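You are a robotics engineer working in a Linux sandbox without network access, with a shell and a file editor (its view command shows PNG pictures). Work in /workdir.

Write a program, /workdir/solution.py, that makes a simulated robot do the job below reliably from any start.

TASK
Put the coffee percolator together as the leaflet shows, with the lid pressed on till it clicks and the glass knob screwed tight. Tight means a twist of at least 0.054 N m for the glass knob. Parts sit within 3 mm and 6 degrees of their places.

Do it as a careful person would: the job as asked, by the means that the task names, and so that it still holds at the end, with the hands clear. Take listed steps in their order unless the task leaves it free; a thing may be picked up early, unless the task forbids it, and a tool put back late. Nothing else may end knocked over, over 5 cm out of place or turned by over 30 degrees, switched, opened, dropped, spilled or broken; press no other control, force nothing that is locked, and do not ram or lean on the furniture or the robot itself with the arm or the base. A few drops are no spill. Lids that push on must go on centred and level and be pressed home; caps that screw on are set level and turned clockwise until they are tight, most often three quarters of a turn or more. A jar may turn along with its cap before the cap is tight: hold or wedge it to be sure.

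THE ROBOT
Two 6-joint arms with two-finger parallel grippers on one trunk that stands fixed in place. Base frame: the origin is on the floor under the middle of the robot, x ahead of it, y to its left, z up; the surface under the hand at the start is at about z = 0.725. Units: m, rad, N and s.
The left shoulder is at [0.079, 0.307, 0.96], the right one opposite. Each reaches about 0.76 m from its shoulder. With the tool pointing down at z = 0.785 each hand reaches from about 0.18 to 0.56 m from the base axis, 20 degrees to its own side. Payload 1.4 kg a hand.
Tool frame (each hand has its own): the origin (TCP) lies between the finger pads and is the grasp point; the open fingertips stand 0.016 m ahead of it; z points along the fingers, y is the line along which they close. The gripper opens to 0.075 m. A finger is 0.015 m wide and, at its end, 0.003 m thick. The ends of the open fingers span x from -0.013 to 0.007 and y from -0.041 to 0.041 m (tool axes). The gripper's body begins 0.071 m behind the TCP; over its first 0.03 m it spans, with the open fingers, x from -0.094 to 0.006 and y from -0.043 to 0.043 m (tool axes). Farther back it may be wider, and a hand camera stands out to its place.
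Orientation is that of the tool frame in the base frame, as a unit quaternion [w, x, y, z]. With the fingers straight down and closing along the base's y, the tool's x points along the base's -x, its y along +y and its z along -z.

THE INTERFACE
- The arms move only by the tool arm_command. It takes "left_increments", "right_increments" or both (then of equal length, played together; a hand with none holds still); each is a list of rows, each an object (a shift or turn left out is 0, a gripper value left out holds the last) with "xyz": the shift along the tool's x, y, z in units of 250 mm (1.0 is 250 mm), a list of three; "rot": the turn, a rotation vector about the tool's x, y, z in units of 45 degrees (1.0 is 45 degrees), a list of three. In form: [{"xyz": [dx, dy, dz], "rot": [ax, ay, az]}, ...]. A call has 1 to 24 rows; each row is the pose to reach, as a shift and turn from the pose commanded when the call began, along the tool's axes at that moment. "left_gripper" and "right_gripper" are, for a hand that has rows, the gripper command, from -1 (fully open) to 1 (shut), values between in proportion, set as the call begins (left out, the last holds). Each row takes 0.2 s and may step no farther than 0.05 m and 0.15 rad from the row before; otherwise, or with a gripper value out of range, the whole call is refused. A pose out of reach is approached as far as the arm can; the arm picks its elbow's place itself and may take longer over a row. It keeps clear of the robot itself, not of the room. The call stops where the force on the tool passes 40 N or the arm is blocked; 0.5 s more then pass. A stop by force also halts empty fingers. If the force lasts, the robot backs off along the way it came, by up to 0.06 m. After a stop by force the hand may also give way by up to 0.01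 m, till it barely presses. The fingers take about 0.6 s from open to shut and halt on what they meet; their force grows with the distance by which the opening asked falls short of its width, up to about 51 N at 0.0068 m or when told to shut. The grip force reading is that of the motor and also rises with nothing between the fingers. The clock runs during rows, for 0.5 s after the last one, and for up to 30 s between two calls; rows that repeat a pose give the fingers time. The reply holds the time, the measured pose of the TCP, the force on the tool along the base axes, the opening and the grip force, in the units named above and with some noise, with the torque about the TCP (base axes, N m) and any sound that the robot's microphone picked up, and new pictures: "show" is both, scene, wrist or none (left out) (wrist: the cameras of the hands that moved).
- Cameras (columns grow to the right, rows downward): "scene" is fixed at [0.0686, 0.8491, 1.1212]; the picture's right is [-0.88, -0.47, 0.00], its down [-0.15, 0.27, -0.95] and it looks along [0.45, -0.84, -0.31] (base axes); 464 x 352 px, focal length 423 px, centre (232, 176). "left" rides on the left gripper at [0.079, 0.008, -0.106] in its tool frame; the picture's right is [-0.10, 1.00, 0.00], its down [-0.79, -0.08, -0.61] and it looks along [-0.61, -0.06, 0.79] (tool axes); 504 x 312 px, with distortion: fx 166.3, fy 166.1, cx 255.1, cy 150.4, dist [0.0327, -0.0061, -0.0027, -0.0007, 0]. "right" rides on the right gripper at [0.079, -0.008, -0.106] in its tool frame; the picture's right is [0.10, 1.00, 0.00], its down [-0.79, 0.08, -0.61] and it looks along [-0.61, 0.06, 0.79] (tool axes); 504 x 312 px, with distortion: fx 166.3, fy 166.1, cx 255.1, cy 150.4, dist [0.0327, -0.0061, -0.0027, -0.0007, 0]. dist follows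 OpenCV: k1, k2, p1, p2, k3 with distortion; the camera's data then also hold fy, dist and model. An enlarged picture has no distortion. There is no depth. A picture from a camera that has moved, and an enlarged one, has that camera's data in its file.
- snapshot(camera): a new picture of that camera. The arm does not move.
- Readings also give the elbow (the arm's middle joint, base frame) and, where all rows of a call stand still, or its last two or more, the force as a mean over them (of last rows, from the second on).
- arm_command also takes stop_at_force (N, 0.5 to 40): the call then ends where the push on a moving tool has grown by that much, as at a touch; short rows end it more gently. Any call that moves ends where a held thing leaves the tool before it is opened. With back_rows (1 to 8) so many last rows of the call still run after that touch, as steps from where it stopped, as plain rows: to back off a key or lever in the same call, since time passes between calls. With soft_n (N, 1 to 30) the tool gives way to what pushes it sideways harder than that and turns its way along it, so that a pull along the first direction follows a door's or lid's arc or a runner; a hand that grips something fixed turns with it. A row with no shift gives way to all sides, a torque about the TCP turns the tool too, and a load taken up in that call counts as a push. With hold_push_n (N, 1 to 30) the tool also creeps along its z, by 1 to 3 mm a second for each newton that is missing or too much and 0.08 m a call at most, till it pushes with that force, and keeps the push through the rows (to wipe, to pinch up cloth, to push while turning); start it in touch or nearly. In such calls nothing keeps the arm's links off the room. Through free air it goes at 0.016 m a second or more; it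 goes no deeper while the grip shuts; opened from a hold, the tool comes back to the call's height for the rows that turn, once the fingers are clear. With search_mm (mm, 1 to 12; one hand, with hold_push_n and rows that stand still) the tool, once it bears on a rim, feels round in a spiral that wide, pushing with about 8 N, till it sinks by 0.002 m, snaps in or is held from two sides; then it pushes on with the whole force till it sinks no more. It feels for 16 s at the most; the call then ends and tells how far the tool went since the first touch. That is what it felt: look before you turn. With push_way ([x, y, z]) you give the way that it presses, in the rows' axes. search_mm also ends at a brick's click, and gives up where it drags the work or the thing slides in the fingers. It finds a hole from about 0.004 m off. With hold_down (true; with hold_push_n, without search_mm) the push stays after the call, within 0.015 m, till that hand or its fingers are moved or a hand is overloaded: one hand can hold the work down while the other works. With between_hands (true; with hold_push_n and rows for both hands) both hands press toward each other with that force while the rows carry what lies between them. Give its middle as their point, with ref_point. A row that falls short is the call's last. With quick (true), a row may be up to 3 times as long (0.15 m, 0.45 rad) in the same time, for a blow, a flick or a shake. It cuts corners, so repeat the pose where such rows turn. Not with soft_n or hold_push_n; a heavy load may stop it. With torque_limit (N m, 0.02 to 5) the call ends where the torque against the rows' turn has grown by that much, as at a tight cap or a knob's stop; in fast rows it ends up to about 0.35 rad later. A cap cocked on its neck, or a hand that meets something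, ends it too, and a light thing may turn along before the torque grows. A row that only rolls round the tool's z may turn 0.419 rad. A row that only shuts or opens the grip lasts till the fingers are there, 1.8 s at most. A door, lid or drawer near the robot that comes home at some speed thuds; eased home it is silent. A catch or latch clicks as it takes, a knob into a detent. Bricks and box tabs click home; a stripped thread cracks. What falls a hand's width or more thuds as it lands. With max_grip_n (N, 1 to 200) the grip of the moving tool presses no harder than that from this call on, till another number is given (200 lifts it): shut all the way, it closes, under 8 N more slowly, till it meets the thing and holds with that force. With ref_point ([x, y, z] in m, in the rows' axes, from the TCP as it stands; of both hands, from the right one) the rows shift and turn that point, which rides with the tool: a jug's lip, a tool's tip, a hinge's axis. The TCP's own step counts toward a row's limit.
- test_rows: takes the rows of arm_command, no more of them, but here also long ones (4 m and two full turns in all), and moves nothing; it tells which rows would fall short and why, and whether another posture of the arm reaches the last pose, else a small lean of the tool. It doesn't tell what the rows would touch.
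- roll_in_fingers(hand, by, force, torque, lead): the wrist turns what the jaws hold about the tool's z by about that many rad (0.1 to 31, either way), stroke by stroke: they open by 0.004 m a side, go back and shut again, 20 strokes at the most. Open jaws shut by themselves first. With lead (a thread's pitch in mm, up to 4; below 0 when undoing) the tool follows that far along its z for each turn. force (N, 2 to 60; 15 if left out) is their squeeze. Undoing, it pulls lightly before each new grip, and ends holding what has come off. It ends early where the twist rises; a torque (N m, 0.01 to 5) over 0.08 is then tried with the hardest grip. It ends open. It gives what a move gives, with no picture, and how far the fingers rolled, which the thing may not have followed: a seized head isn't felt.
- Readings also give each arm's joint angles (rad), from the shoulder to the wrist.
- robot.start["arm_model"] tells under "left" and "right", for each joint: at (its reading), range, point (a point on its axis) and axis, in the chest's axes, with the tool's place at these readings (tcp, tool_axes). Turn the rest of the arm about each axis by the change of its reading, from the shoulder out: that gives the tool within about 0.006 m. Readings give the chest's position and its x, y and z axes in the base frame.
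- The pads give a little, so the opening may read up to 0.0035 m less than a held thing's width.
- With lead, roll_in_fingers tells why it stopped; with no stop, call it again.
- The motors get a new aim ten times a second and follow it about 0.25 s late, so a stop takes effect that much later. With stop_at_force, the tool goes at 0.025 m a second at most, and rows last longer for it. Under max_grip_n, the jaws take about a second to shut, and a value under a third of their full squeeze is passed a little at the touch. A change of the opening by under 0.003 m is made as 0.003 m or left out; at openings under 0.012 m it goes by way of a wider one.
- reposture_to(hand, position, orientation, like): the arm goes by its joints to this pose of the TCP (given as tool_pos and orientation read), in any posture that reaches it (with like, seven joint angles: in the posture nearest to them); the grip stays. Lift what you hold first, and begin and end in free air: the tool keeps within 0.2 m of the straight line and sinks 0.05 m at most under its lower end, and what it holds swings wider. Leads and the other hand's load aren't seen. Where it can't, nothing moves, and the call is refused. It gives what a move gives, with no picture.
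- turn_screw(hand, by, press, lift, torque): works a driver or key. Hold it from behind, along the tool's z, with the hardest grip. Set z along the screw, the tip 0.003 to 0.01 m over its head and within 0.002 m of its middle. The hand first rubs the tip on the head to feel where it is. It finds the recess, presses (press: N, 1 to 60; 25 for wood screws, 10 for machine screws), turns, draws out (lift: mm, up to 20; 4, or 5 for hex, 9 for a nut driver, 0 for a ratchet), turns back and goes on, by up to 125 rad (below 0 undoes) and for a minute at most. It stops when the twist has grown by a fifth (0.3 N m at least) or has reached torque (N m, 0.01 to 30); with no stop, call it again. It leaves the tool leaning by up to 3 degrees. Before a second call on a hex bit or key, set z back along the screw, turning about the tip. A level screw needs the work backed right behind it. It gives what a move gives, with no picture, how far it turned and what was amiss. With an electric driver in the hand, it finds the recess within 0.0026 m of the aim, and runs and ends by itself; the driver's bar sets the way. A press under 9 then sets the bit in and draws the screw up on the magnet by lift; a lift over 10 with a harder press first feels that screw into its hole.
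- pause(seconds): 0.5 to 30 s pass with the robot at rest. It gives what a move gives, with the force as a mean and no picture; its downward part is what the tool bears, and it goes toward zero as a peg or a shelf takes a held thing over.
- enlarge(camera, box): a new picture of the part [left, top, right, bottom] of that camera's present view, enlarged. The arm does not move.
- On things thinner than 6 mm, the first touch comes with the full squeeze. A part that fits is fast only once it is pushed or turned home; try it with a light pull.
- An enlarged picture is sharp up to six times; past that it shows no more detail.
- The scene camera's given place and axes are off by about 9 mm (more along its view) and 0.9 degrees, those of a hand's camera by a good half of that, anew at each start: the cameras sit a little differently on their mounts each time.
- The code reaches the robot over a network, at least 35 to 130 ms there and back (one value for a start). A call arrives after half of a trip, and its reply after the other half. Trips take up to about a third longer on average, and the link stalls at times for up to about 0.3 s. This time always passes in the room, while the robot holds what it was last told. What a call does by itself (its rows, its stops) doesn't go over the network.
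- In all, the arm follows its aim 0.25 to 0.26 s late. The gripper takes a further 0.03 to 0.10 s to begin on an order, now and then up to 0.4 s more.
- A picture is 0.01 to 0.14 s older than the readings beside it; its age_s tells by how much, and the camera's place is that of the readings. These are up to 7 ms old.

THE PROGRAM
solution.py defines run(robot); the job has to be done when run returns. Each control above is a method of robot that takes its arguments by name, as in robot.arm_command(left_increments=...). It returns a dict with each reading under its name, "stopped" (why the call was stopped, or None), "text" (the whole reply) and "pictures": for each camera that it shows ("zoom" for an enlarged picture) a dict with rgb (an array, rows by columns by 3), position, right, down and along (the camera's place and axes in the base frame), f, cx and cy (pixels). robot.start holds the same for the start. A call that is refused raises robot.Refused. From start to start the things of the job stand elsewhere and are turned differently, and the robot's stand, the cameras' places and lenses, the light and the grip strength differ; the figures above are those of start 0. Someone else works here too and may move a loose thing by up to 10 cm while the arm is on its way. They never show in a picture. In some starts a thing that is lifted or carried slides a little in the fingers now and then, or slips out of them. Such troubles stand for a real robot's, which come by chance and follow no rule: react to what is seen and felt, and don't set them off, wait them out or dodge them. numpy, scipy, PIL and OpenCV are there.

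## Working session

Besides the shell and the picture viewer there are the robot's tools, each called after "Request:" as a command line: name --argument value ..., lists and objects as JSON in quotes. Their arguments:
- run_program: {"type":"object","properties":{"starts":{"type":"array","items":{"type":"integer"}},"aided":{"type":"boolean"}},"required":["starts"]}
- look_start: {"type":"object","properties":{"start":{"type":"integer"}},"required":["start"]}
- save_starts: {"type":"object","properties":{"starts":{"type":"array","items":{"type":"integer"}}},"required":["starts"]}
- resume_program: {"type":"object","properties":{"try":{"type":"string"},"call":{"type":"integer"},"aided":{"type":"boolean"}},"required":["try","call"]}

Start 0 reads:
time_s: 0.0
left_tool_pos: [0.2946, 0.4061, 0.9885]
left_orientation: [-0.001, -0.002, 1.0, 0.004]
left_ft_force: [0.2, 0.4, 0.3]
left_moment: [0.0, 0.04, 0.0]
left_finger_gap: 0.0751
left_finger_force: 0.0
left_joint angles: [-0.361, 0.098, 0.0, 1.689, 1.353, 1.578, -0.358]
left_elbow: [0.1027, 0.3157, 1.223]
right_tool_pos: [0.2844, -0.1757, 1.0184]
right_orientation: [0.001, -0.001, 1.0, 0.003]
right_ft_force: [-0.1, 0.6, 0.4]
right_moment: [0.01, 0.01, 0.0]
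right_finger_gap: 0.0751
right_finger_force: 0.0
right_joint angles: [0.433, 0.096, 0.0, 1.571, 1.471, 1.567, 0.429]
right_elbow: [0.1011, -0.2809, 1.2231]
chest position: [0.0001, 0.0, 0.9601]
chest axes: [[1.0, 0.0, 0.0], [0.0, 1.0, 0.0], [0.0, 0.0, 1.0]]
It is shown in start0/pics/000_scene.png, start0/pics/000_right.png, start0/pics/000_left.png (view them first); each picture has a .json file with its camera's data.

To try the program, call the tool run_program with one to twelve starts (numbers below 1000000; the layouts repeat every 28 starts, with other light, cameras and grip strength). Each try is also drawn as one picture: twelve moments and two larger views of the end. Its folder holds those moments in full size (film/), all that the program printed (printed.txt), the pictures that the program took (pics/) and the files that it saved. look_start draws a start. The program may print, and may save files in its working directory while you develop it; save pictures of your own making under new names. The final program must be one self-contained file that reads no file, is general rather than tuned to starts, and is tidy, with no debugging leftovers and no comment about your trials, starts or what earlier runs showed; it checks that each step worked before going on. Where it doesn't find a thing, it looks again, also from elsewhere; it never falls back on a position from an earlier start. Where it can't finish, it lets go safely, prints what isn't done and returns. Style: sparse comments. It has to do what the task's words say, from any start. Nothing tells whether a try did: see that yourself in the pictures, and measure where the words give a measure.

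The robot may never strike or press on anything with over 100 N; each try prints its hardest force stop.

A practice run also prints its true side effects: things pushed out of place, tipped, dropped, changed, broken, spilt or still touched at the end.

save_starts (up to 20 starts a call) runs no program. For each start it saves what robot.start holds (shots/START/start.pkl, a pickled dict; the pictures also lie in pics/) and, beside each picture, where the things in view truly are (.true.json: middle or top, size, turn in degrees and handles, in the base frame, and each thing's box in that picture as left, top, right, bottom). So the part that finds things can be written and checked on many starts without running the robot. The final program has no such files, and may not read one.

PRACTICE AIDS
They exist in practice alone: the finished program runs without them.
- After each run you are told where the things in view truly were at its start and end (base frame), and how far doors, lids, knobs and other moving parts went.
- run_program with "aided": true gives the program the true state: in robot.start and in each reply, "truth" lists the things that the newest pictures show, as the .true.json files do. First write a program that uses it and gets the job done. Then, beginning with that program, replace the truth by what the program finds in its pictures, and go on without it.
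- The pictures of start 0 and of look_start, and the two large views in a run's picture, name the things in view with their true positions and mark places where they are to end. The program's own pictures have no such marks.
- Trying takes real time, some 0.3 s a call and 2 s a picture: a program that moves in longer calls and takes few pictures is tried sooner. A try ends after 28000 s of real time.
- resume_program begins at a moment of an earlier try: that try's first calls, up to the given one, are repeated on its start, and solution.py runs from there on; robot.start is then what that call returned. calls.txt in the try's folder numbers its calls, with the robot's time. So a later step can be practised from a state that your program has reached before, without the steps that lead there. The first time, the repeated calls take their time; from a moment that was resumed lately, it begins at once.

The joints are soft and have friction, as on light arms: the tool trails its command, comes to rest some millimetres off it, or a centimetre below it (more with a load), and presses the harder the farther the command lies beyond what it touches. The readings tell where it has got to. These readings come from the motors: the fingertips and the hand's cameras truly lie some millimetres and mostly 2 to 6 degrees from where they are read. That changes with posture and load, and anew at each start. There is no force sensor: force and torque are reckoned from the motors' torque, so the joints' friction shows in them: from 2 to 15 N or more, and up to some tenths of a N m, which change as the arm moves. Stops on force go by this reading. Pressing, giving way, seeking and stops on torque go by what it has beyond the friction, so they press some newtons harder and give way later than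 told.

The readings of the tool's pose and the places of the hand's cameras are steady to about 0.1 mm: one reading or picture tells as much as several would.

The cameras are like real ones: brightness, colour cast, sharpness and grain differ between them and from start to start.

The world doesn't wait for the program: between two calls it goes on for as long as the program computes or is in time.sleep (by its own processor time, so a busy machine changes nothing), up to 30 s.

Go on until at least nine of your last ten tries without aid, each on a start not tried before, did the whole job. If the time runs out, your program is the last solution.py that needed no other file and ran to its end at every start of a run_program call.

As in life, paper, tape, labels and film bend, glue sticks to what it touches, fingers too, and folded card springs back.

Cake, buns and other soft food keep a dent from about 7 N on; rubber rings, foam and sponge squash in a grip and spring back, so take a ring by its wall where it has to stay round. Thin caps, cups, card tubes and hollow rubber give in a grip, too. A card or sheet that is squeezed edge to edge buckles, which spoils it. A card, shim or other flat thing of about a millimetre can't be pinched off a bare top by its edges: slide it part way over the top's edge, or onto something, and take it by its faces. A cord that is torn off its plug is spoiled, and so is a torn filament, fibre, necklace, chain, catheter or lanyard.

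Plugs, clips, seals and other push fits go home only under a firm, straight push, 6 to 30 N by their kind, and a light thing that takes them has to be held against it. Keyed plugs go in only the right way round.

```bash
cd /workdir; ls -laR . | head -50; cat start0/pics/*.json; nproc; free -g; python3 -V; pip list 2>/dev/null
```

```text
.:
total 16
drwxr-xr-x  4 agent agent 4096 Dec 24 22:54 .
drwxr-xr-x 22 root  root  4096 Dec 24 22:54 ..
drwxr-xr-x  2 agent agent 4096 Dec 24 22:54 pics
drwxr-xr-x  3 agent agent 4096 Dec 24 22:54 start0

./pics:
total 8
drwxr-xr-x 2 agent agent 4096 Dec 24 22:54 .
drwxr-xr-x 4 agent agent 4096 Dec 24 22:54 ..

./start0:
total 12
drwxr-xr-x 3 agent agent 4096 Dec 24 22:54 .
drwxr-xr-x 4 agent agent 4096 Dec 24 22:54 ..
drwxr-xr-x 2 agent agent 4096 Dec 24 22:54 pics

./start0/pics:
total 736
drwxr-xr-x 2 agent agent   4096 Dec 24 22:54 .
drwxr-xr-x 3 agent agent   4096 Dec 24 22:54 ..
-rw-r--r-- 1 agent agent    276 Jan  1  1970 000_left.json
-rw-r--r-- 1 agent agent 240288 Jan  1  1970 000_left.png
-rw-r--r-- 1 agent agent    277 Jan  1  1970 000_right.json
-rw-r--r-- 1 agent agent 216426 Jan  1  1970 000_right.png
-rw-r--r-- 1 agent agent    199 Jan  1  1970 000_scene.json
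-rw-r--r-- 1 agent agent 271991 Jan  1  1970 000_scene.png
{"position": [0.2157, 0.414, 1.0947], "right": [0.0948, 0.9955, 0.006], "down": [0.7881, -0.0787, 0.6106], "along": [0.6083, -0.0532, -0.7919], "f": 166.3, "cx": 255.1, "cy": 150.4, "fy": 166.1, "dist": [0.0327, -0.0061, -0.0027, -0.0007, 0], "model": "radial", "age_s": 0.04}{"position": [0.2052, -0.1837, 1.1252], "right": [-0.0999, 0.995, 0.0035], "down": [0.7857, 0.0766, 0.6138], "along": [0.6105, 0.0641, -0.7895], "f": 166.3, "cx": 255.1, "cy": 150.4, "fy": 166.1, "dist": [0.0327, -0.0061, -0.0027, -0.0007, 0], "model": "radial", "age_s": 0.02}{"position": [0.0686, 0.8491, 1.1212], "right": [-0.8817, -0.4718, 0.0], "down": [-0.1457, 0.2723, -0.9511], "along": [0.4488, -0.8386, -0.3088], "f": 423.0, "cx": 232.0, "cy": 176.0, "age_s": 0.068}2
               total        used        free      shared  buff/cache   available
Mem:               3           0           3           0           0           3
Swap:              0           0           0
Python 3.13.15
```

View /workdir/start0/pics/000_scene.png

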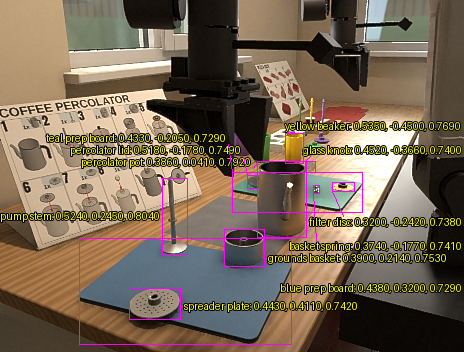

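View /workdir/start0/pics/000_right.png

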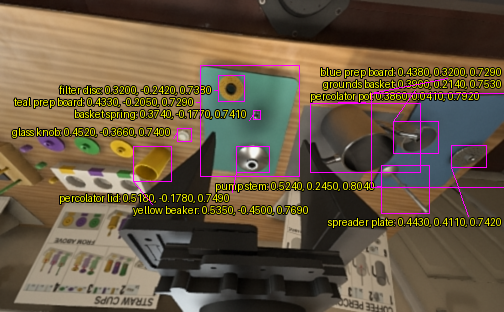

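View /workdir/start0/pics/000_left.png

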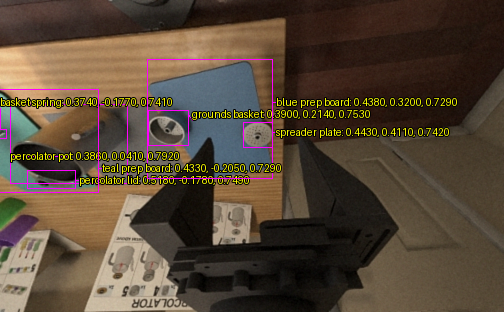

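Request:
save_starts --starts '[0,1,2,3,4,5,6,7,8,9,10,11,12,13]'

```text
shots/0: start.pkl, pics/000_scene.true.json, pics/000_right.true.json, pics/000_left.true.json
shots/1: start.pkl, pics/000_scene.true.json, pics/000_right.true.json, pics/000_left.true.json
shots/2: start.pkl, pics/000_scene.true.json, pics/000_right.true.json, pics/000_left.true.json
shots/3: start.pkl, pics/000_scene.true.json, pics/000_right.true.json, pics/000_left.true.json
shots/4: start.pkl, pics/000_scene.true.json, pics/000_right.true.json, pics/000_left.true.json
shots/5: start.pkl, pics/000_scene.true.json, pics/000_right.true.json, pics/000_left.true.json
shots/6: start.pkl, pics/000_scene.true.json, pics/000_right.true.json, pics/000_left.true.json
shots/7: start.pkl, pics/000_scene.true.json, pics/000_right.true.json, pics/000_left.true.json
shots/8: start.pkl, pics/000_scene.true.json, pics/000_right.true.json, pics/000_left.true.json
shots/9: start.pkl, pics/000_scene.true.json, pics/000_right.true.json, pics/000_left.true.json
shots/10: start.pkl, pics/000_scene.true.json, pics/000_right.true.json, pics/000_left.true.json
shots/11: start.pkl, pics/000_scene.true.json, pics/000_right.true.json, pics/000_left.true.json
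shots/12: start.pkl, pics/000_scene.true.json, pics/000_right.true.json, pics/000_left.true.json
shots/13: start.pkl, pics/000_scene.true.json, pics/000_right.true.json, pics/000_left.true.json
```

```bash
cd /workdir; cat > solution.py <<'E'
import pickle
def run(robot):
    print(robot.start.keys())
    print(robot.start['text'])
    print(robot.start['arm_model'])
    print(dir(robot))
    r=robot.enlarge(camera='scene', box=[0,85,200,255])
    print(r['text'])
    print({k:(v if k!='rgb' else v.shape) for k,v in r['pictures']['zoom'].items()})
    for b in ([0,90,100,180],[90,85,190,175],[15,165,115,255],[100,150,200,240],[150,165,230,260],[215,215,275,275],[120,275,190,330],[235,150,325,245],[300,170,360,205]):
        r=robot.enlarge(camera='scene', box=b)
    print(r.get('truth'))
E
```

```text
(no output)
```

Request:
run_program --starts '[0]' --aided true

```text
start 0: the program ran to its end; ended at 0 s after 10 calls; force stops 0; side effects: none; picture: runs/002_start0/film.png
truly, at the start (base frame, m): percolator pot middle [0.386, 0.041, 0.792], turned -59.0 degrees; pump stem middle [0.524, 0.245, 0.804], turned -127.0 degrees; basket spring middle [0.374, -0.177, 0.741], turned 126.0 degrees; grounds basket middle [0.39, 0.214, 0.753], turned -170.0 degrees; filter disc middle [0.32, -0.242, 0.738], turned -110.0 degrees; spreader plate middle [0.443, 0.411, 0.742], turned 158.0 degrees; percolator lid middle [0.518, -0.178, 0.749], turned 102.0 degrees; glass knob middle [0.452, -0.366, 0.74], turned -108.0 degrees; blue prep board middle [0.438, 0.32, 0.729], turned -83.0 degrees; teal prep board middle [0.433, -0.205, 0.729], turned -92.0 degrees; yellow beaker middle [0.535, -0.45, 0.769], turned -90.0 degrees
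truly, at the end (base frame, m): percolator pot middle [0.386, 0.041, 0.792], turned -59.0 degrees; pump stem middle [0.524, 0.245, 0.804], turned -127.0 degrees; basket spring middle [0.374, -0.177, 0.741], turned 126.0 degrees; grounds basket middle [0.39, 0.214, 0.753], turned -170.0 degrees; filter disc middle [0.32, -0.242, 0.738], turned -110.0 degrees; spreader plate middle [0.443, 0.411, 0.742], turned 158.0 degrees; percolator lid middle [0.518, -0.178, 0.749], turned 102.0 degrees; glass knob middle [0.452, -0.366, 0.74], turned -108.0 degrees; blue prep board middle [0.438, 0.32, 0.729], turned -83.0 degrees; teal prep board middle [0.433, -0.205, 0.729], turned -92.0 degrees; yellow beaker middle [0.535, -0.45, 0.769], turned -90.0 degrees
lse, False], 'tcp': [0.2843, -0.1756, 0.0586], 'tool_axes': [[-1.0, -0.0024, -0.0012], [-0.0024, 1.0, 0.0047], [0.0012, 0.0047, -1.0]]}}
['Refused', '__class__', '__delattr__', '__dict__', '__dir__', '__doc__', '__eq__', '__firstlineno__', '__format__', '__ge__', '__getattr__', '__getattribute__', '__getstate__', '__gt__', '__hash__', '__init__', '__init_subclass__', '__le__', '__lt__', '__module__', '__ne__', '__new__', '__reduce__', '__reduce_ex__', '__repr__', '__setattr__', '__sizeof__', '__static_attributes__', '__str__', '__subclasshook__', '__weakref__', '_answer', '_n', 'start']
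2.07 times; it has an f, cx and cy of its own
{'position': array([0.0686, 0.8491, 1.1212]), 'right': array([-0.8817, -0.4718,  0.    ]), 'down': array([-0.1457,  0.2723, -0.9511]), 'along': array([ 0.4488, -0.8386, -0.3088]), 'f': 875.9, 'cx': 480.4, 'cy': 188.4, 'age_s': 0.062, 'rgb': (352, 464, 3)}
[{'name': 'percolator pot', 'centre': [0.386, 0.041, 0.792], 'size': [0.186, 0.105, 0.135], 'yaw': -59.0, 'tilt': 0, 'foot_top_z': [0.725, 0.86]}, {'name': 'pump stem', 'centre': [0.524, 0.245, 0.804], 'size': [0.048, 0.048, 0.142], 'yaw': -127.0, 'tilt': 0, 'foot_top_z': [0.733, 0.875]}, {'name': 'basket spring', 'centre': [0.374, -0.177, 0.741], 'size': [0.016, 0.016, 0.016], 'yaw': 126.0, 'tilt': 0, 'foot_top_z': [0.733, 0.749]}, {'name': 'grounds basket', 'centre': [0.39, 0.214, 0.753], 'size': [0.073, 0.071, 0.04], 'yaw': -170.0, 'tilt': 0, 'foot_top_z': [0.733, 0.773]}, {'name': 'filter disc', 'centre': [0.32, -0.242, 0.738], 'size': [0.058, 0.055, 0.011], 'yaw': -110.0, 'tilt': 0, 'foot_top_z': [0.733, 0.744]}, {'name': 'spreader plate', 'centre': [0.443, 0.411, 0.742], 'size': [0.075, 0.075, 0.018], 'yaw': 158.0, 'tilt': 0, 'foot_top_z': [0.733, 0.751]}, {'name': 'percolator lid', 'centre': [0.518, -0.178, 0.749], 'size': [0.099, 0.099, 0.033], 'yaw': 102.0, 'tilt': 0, 'foot_top_z': [0.733, 0.766]}, {'name': 'glass knob', 'centre': [0.452, -0.366, 0.74], 'size': [0.032, 0.032, 0.031], 'yaw': -108.0, 'tilt': 180, 'foot_top_z': [0.725, 0.756]}, {'name': 'blue prep board', 'centre': [0.438, 0.32, 0.729], 'size': [0.22, 0.3, 0.008], 'yaw': -83.0, 'tilt': 0, 'foot_top_z': [0.725, 0.733]}, {'name': 'teal prep board', 'centre': [0.433, -0.205, 0.729], 'size': [0.22, 0.3, 0.008], 'yaw': -92.0, 'tilt': 0, 'foot_top_z': [0.725, 0.733]}, {'name': 'yellow beaker', 'centre': [0.535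, -0.45, 0.769], 'size': [0.06, 0.058, 0.088], 'yaw': -90.0, 'tilt': 0, 'foot_top_z': [0.725, 0.813]}]
```

```bash
cd /workdir; ls -R runs | head -60; cat runs/002_start0/printed.txt | head -40; cat runs/002_start0/calls.txt; cat shots/0/pics/000_scene.true.json
```

```text
runs:
002_start0

runs/002_start0:
calls.txt
film
film.png
pics
printed.txt
solution.py

runs/002_start0/film:
00_0s.png
01_0s.png
02_0s.png
03_0s.png
04_0s.png
05_0s.png
06_0s.png
07_0s.png
08_0s.png
09_0s.png
10_0s.png
11_0s.png

runs/002_start0/pics:
000_left.json
000_left.png
000_right.json
000_right.png
000_scene.json
000_scene.png
001_zoom.json
001_zoom.png
002_zoom.json
002_zoom.png
003_zoom.json
003_zoom.png
004_zoom.json
004_zoom.png
005_zoom.json
005_zoom.png
006_zoom.json
006_zoom.png
007_zoom.json
007_zoom.png
008_zoom.json
008_zoom.png
009_zoom.json
009_zoom.png
010_zoom.json
010_zoom.png
dict_keys(['stopped', 'text', 'time_s', 'left_tool_pos', 'left_orientation', 'left_ft_force', 'left_moment', 'left_finger_gap', 'left_finger_force', 'left_joint angles', 'left_elbow', 'right_tool_pos', 'right_orientation', 'right_ft_force', 'right_moment', 'right_finger_gap', 'right_finger_force', 'right_joint angles', 'right_elbow', 'chest position', 'chest axes', 'truth', 'pictures', 'arm_model'])
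time_s: 0.0
left_tool_pos: [0.2946, 0.4061, 0.9885]
left_orientation: [-0.001, -0.002, 1.0, 0.004]
left_ft_force: [0.2, 0.4, 0.3]
left_moment: [0.0, 0.04, 0.0]
left_finger_gap: 0.0751
left_finger_force: 0.0
left_joint angles: [-0.361, 0.098, 0.0, 1.689, 1.353, 1.578, -0.358]
left_elbow: [0.1027, 0.3157, 1.223]
right_tool_pos: [0.2844, -0.1757, 1.0184]
right_orientation: [0.001, -0.001, 1.0, 0.003]
right_ft_force: [-0.1, 0.6, 0.4]
right_moment: [0.01, 0.01, 0.0]
right_finger_gap: 0.0751
right_finger_force: 0.0
right_joint angles: [0.433, 0.096, 0.0, 1.571, 1.471, 1.567, 0.429]
right_elbow: [0.1011, -0.2809, 1.2231]
chest position: [0.0001, 0.0, 0.9601]
chest axes: [[1.0, 0.0, 0.0], [0.0, 1.0, 0.0], [0.0, 0.0, 1.0]]
{'left': {'at': [-0.36076, 0.09826, 0.0, 1.68983, 1.3528, 1.57778, -0.35779], 'range': [[-2.58309, 3.01942], [-1.53589, 2.05949], [0.0, 0.0], [0.03491, 3.05433], [-1.53589, 1.53589], [0.03491, 3.10669], [-2.05949, 2.05949]], 'point': [[0.06, 0.3, -0.0409], [0.0787, 0.307, 0.0], [0.0787, 0.307, 0.0], [0.103, 0.3162, 0.2627], [0.3389, 0.4052, 0.2685], [0.3759, 0.4192, 0.1945], [0.3389, 0.4055, 0.1592]], 'axis': [[0.0, 0.0, -1.0], [-0.353, 0.9356, 0.0], [0.0, 0.0, 0.0], [-0.353, 0.9356, 0.0], [-0.353, 0.9356, 0.0], [0.9356, 0.353, 0.0006], [0.0019, -0.0067, 1.0]], 'slides': [False, False, False, False, False, False, False], 'tcp': [0.2946, 0.4062, 0.0283], 'tool_axes': [[-1.0, -0.003, 0.0019], [-0.003, 1.0, 0.0067], [-0.0019, 0.0067, -1.0]]}, 'right': {'at': [0.43249, 0.09634, 0.0, 1.57062, 1.47149, 1.56713, 0.43005], 'range': [[-2.58309, 3.01942], [-1.53589, 2.05949], [0.0, 0.0], [0.03491, 3.05433], [-1.53589, 1.53589], [0.03491, 3.10669], [-2.05949, 2.05949]], 'point': [[0.06, -0.3, -0.0409], [0.0781, -0.2916, 0.0], [0.0781, -0.2916, 0.0], [0.1012, -0.2809, 0.2628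], [0.3279, -0.1763, 0.299], [0.3639, -0.1597, 0.2251], [0.3281, -0.1761, 0.1897]], 'axis': [[0.0, 0.0, 1.0], [-0.4192, 0.9079, 0.0], [0.0, 0.0, 0.0], [-0.4192, 0.9079, 0.0], [-0.4192, 0.9079, 0.0], [-0.9079, -0.4192, -0.003], [0.0012, 0.0047, -1.0]], 'slides': [False, False, False, False, False, False, False], 'tcp': [0.2843, -0.1756, 0.0586], 'tool_axes': [[-1.0, -0.0024, -0.0012], [-0.0024, 1.0, 0.0047], [0.0012, 0.0047, -1.0]]}}
['Refused', '__class__', '__delattr__', '__dict__', '__dir__', '__doc__', '__eq__', '__firstlineno__', '__format__', '__ge__', '__getattr__', '__getattribute__', '__getstate__', '__gt__', '__hash__', '__init__', '__init_subclass__', '__le__', '__lt__', '__module__', '__ne__', '__new__', '__reduce__', '__reduce_ex__', '__repr__', '__setattr__', '__sizeof__', '__static_attributes__', '__str__', '__subclasshook__', '__weakref__', '_answer', '_n', 'start']
2.07 times; it has an f, cx and cy of its own
{'position': array([0.0686, 0.8491, 1.1212]), 'right': array([-0.8817, -0.4718,  0.    ]), 'down': array([-0.1457,  0.2723, -0.9511]), 'along': array([ 0.4488, -0.8386, -0.3088]), 'f': 875.9, 'cx': 480.4, 'cy': 188.4, 'age_s': 0.062, 'rgb': (352, 464, 3)}
[{'name': 'percolator pot', 'centre': [0.386, 0.041, 0.792], 'size': [0.186, 0.105, 0.135], 'yaw': -59.0, 'tilt': 0, 'foot_top_z': [0.725, 0.86]}, {'name': 'pump stem', 'centre': [0.524, 0.245, 0.804], 'size': [0.048, 0.048, 0.142], 'yaw': -127.0, 'tilt': 0, 'foot_top_z': [0.733, 0.875]}, {'name': 'basket spring', 'centre': [0.374, -0.177, 0.741], 'size': [0.016, 0.016, 0.016], 'yaw': 126.0, 'tilt': 0, 'foot_top_z': [0.733, 0.749]}, {'name': 'grounds basket', 'centre': [0.39, 0.214, 0.753], 'size': [0.073, 0.071, 0.04], 'yaw': -170.0, 'tilt': 0, 'foot_top_z': [0.733, 0.773]}, {'name': 'filter disc',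 'centre': [0.32, -0.242, 0.738], 'size': [0.058, 0.055, 0.011], 'yaw': -110.0, 'tilt': 0, 'foot_top_z': [0.733, 0.744]}, {'name': 'spreader plate', 'centre': [0.443, 0.411, 0.742], 'size': [0.075, 0.075, 0.018], 'yaw': 158.0, 'tilt': 0, 'foot_top_z': [0.733, 0.751]}, {'name': 'percolator lid', 'centre': [0.518, -0.178, 0.749], 'size': [0.099, 0.099, 0.033], 'yaw': 102.0, 'tilt': 0, 'foot_top_z': [0.733, 0.766]}, {'name': 'glass knob', 'centre': [0.452, -0.366, 0.74], 'size': [0.032, 0.032, 0.031], 'yaw': -108.0, 'tilt': 180, 'foot_top_z': [0.725, 0.756]}, {'name': 'blue prep board', 'centre': [0.438, 0.32, 0.729], 'size': [0.22, 0.3, 0.008], 'yaw': -83.0, 'tilt': 0, 'foot_top_z': [0.725, 0.733]}, {'name': 'teal prep board', 'centre': [0.433, -0.205, 0.729], 'size': [0.22, 0.3, 0.008], 'yaw': -92.0, 'tilt': 0, 'foot_top_z': [0.725, 0.733]}, {'name': 'yellow beaker', 'centre': [0.535, -0.45, 0.769], 'size': [0.06, 0.058, 0.088], 'yaw': -90.0, 'tilt': 0, 'foot_top_z': [0.725, 0.813]}]
1 0.1 s enlarge
2 0.1 s enlarge
3 0.1 s enlarge
4 0.2 s enlarge
5 0.2 s enlarge
6 0.3 s enlarge
7 0.3 s enlarge
8 0.4 s enlarge
9 0.4 s enlarge
10 0.5 s enlarge
{"time_s": 0.0, "things": [{"name": "percolator pot", "centre": [0.386, 0.041, 0.792], "size": [0.186, 0.105, 0.135], "yaw": -59.0, "tilt": 0, "foot_top_z": [0.725, 0.86], "box": [257, 161, 306, 237]}, {"name": "pump stem", "centre": [0.524, 0.245, 0.804], "size": [0.048, 0.048, 0.142], "yaw": -127.0, "tilt": 0, "foot_top_z": [0.733, 0.875], "box": [162, 178, 187, 254]}, {"name": "basket spring", "centre": [0.374, -0.177, 0.741], "size": [0.016, 0.016, 0.016], "yaw": 126.0, "tilt": 0, "foot_top_z": [0.733, 0.749], "box": [313, 185, 319, 193]}, {"name": "grounds basket", "centre": [0.39, 0.214, 0.753], "size": [0.073, 0.071, 0.04], "yaw":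 -170.0, "tilt": 0, "foot_top_z": [0.733, 0.773], "box": [224, 229, 264, 266]}, {"name": "filter disc", "centre": [0.32, -0.242, 0.738], "size": [0.058, 0.055, 0.011], "yaw": -110.0, "tilt": 0, "foot_top_z": [0.733, 0.744], "box": [332, 182, 354, 191]}, {"name": "spreader plate", "centre": [0.443, 0.411, 0.742], "size": [0.075, 0.075, 0.018], "yaw": 158.0, "tilt": 0, "foot_top_z": [0.733, 0.751], "box": [129, 288, 180, 319]}, {"name": "percolator lid", "centre": [0.518, -0.178, 0.749], "size": [0.099, 0.099, 0.033], "yaw": 102.0, "tilt": 0, "foot_top_z": [0.733, 0.766], "box": [247, 175, 259, 188]}, {"name": "glass knob", "centre": [0.452, -0.366, 0.74], "size": [0.032, 0.032, 0.031], "yaw": -108.0, "tilt": 180, "foot_top_z": [0.725, 0.756], "box": [305, 161, 315, 172]}, {"name": "blue prep board", "centre": [0.438, 0.32, 0.729], "size": [0.22, 0.3, 0.008], "yaw": -83.0, "tilt": 0, "foot_top_z": [0.725, 0.733], "box": [79, 238, 291, 344]}, {"name": "teal prep board", "centre": [0.433, -0.205, 0.729], "size": [0.22, 0.3, 0.008], "yaw": -92.0, "tilt": 0, "foot_top_z": [0.725, 0.733], "box": [232, 172, 362, 212]}, {"name": "yellow beaker", "centre": [0.535, -0.45, 0.769], "size": [0.06, 0.058, 0.088], "yaw": -90.0, "tilt": 0, "foot_top_z": [0.725, 0.813], "box": [285, 133, 303, 163]}]}
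```

View /workdir/runs/002_start0/film.png

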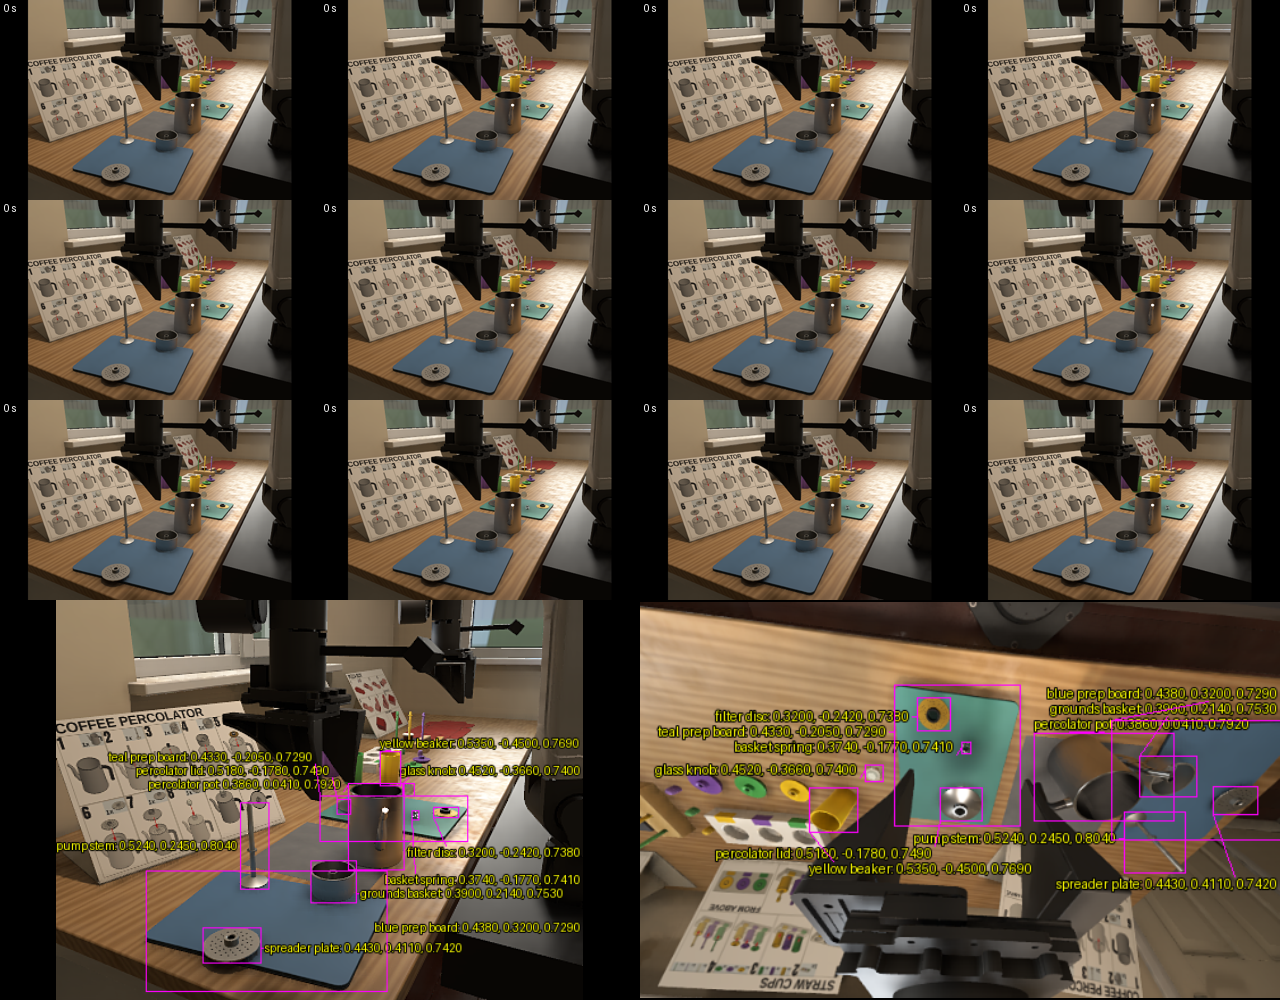

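```bash
cd /workdir; mkdir -p v; cat > mont.py <<'E'
import sys,cv2,numpy as np
def mont(ims,cols,out,scale=1.0,labels=None):
    ims=[cv2.imread(i) if isinstance(i,str) else i for i in ims]
    ims=[cv2.resize(i,None,fx=scale,fy=scale,interpolation=cv2.INTER_CUBIC if scale>1 else cv2.INTER_AREA) for i in ims]
    h=max(i.shape[0] for i in ims);w=max(i.shape[1] for i in ims)
    rows=(len(ims)+cols-1)//cols
    M=np.zeros((rows*h,cols*w,3),np.uint8)
    for k,i in enumerate(ims):
        if labels: cv2.putText(i,str(labels[k]),(3,14),0,0.5,(0,255,255),1)
        M[k//cols*h:k//cols*h+i.shape[0],k%cols*w:k%cols*w+i.shape[1]]=i
    cv2.imwrite(out,M)
if __name__=='__main__':
    out,cols,scale=sys.argv[1],int(sys.argv[2]),float(sys.argv[3])
    fs=sys.argv[4:]
    mont(fs,cols,out,scale,[f.split('/')[-1][:-4] if 'shots' not in f else f.split('/')[1] for f in fs])
E
python3 mont.py v/a.png 2 1.6 runs/002_start0/pics/00[2-5]_zoom.png; python3 mont.py v/b.png 3 1 runs/002_start0/pics/00[16789]_zoom.png runs/002_start0/pics/010_zoom.png
```

```text
(no output)
```

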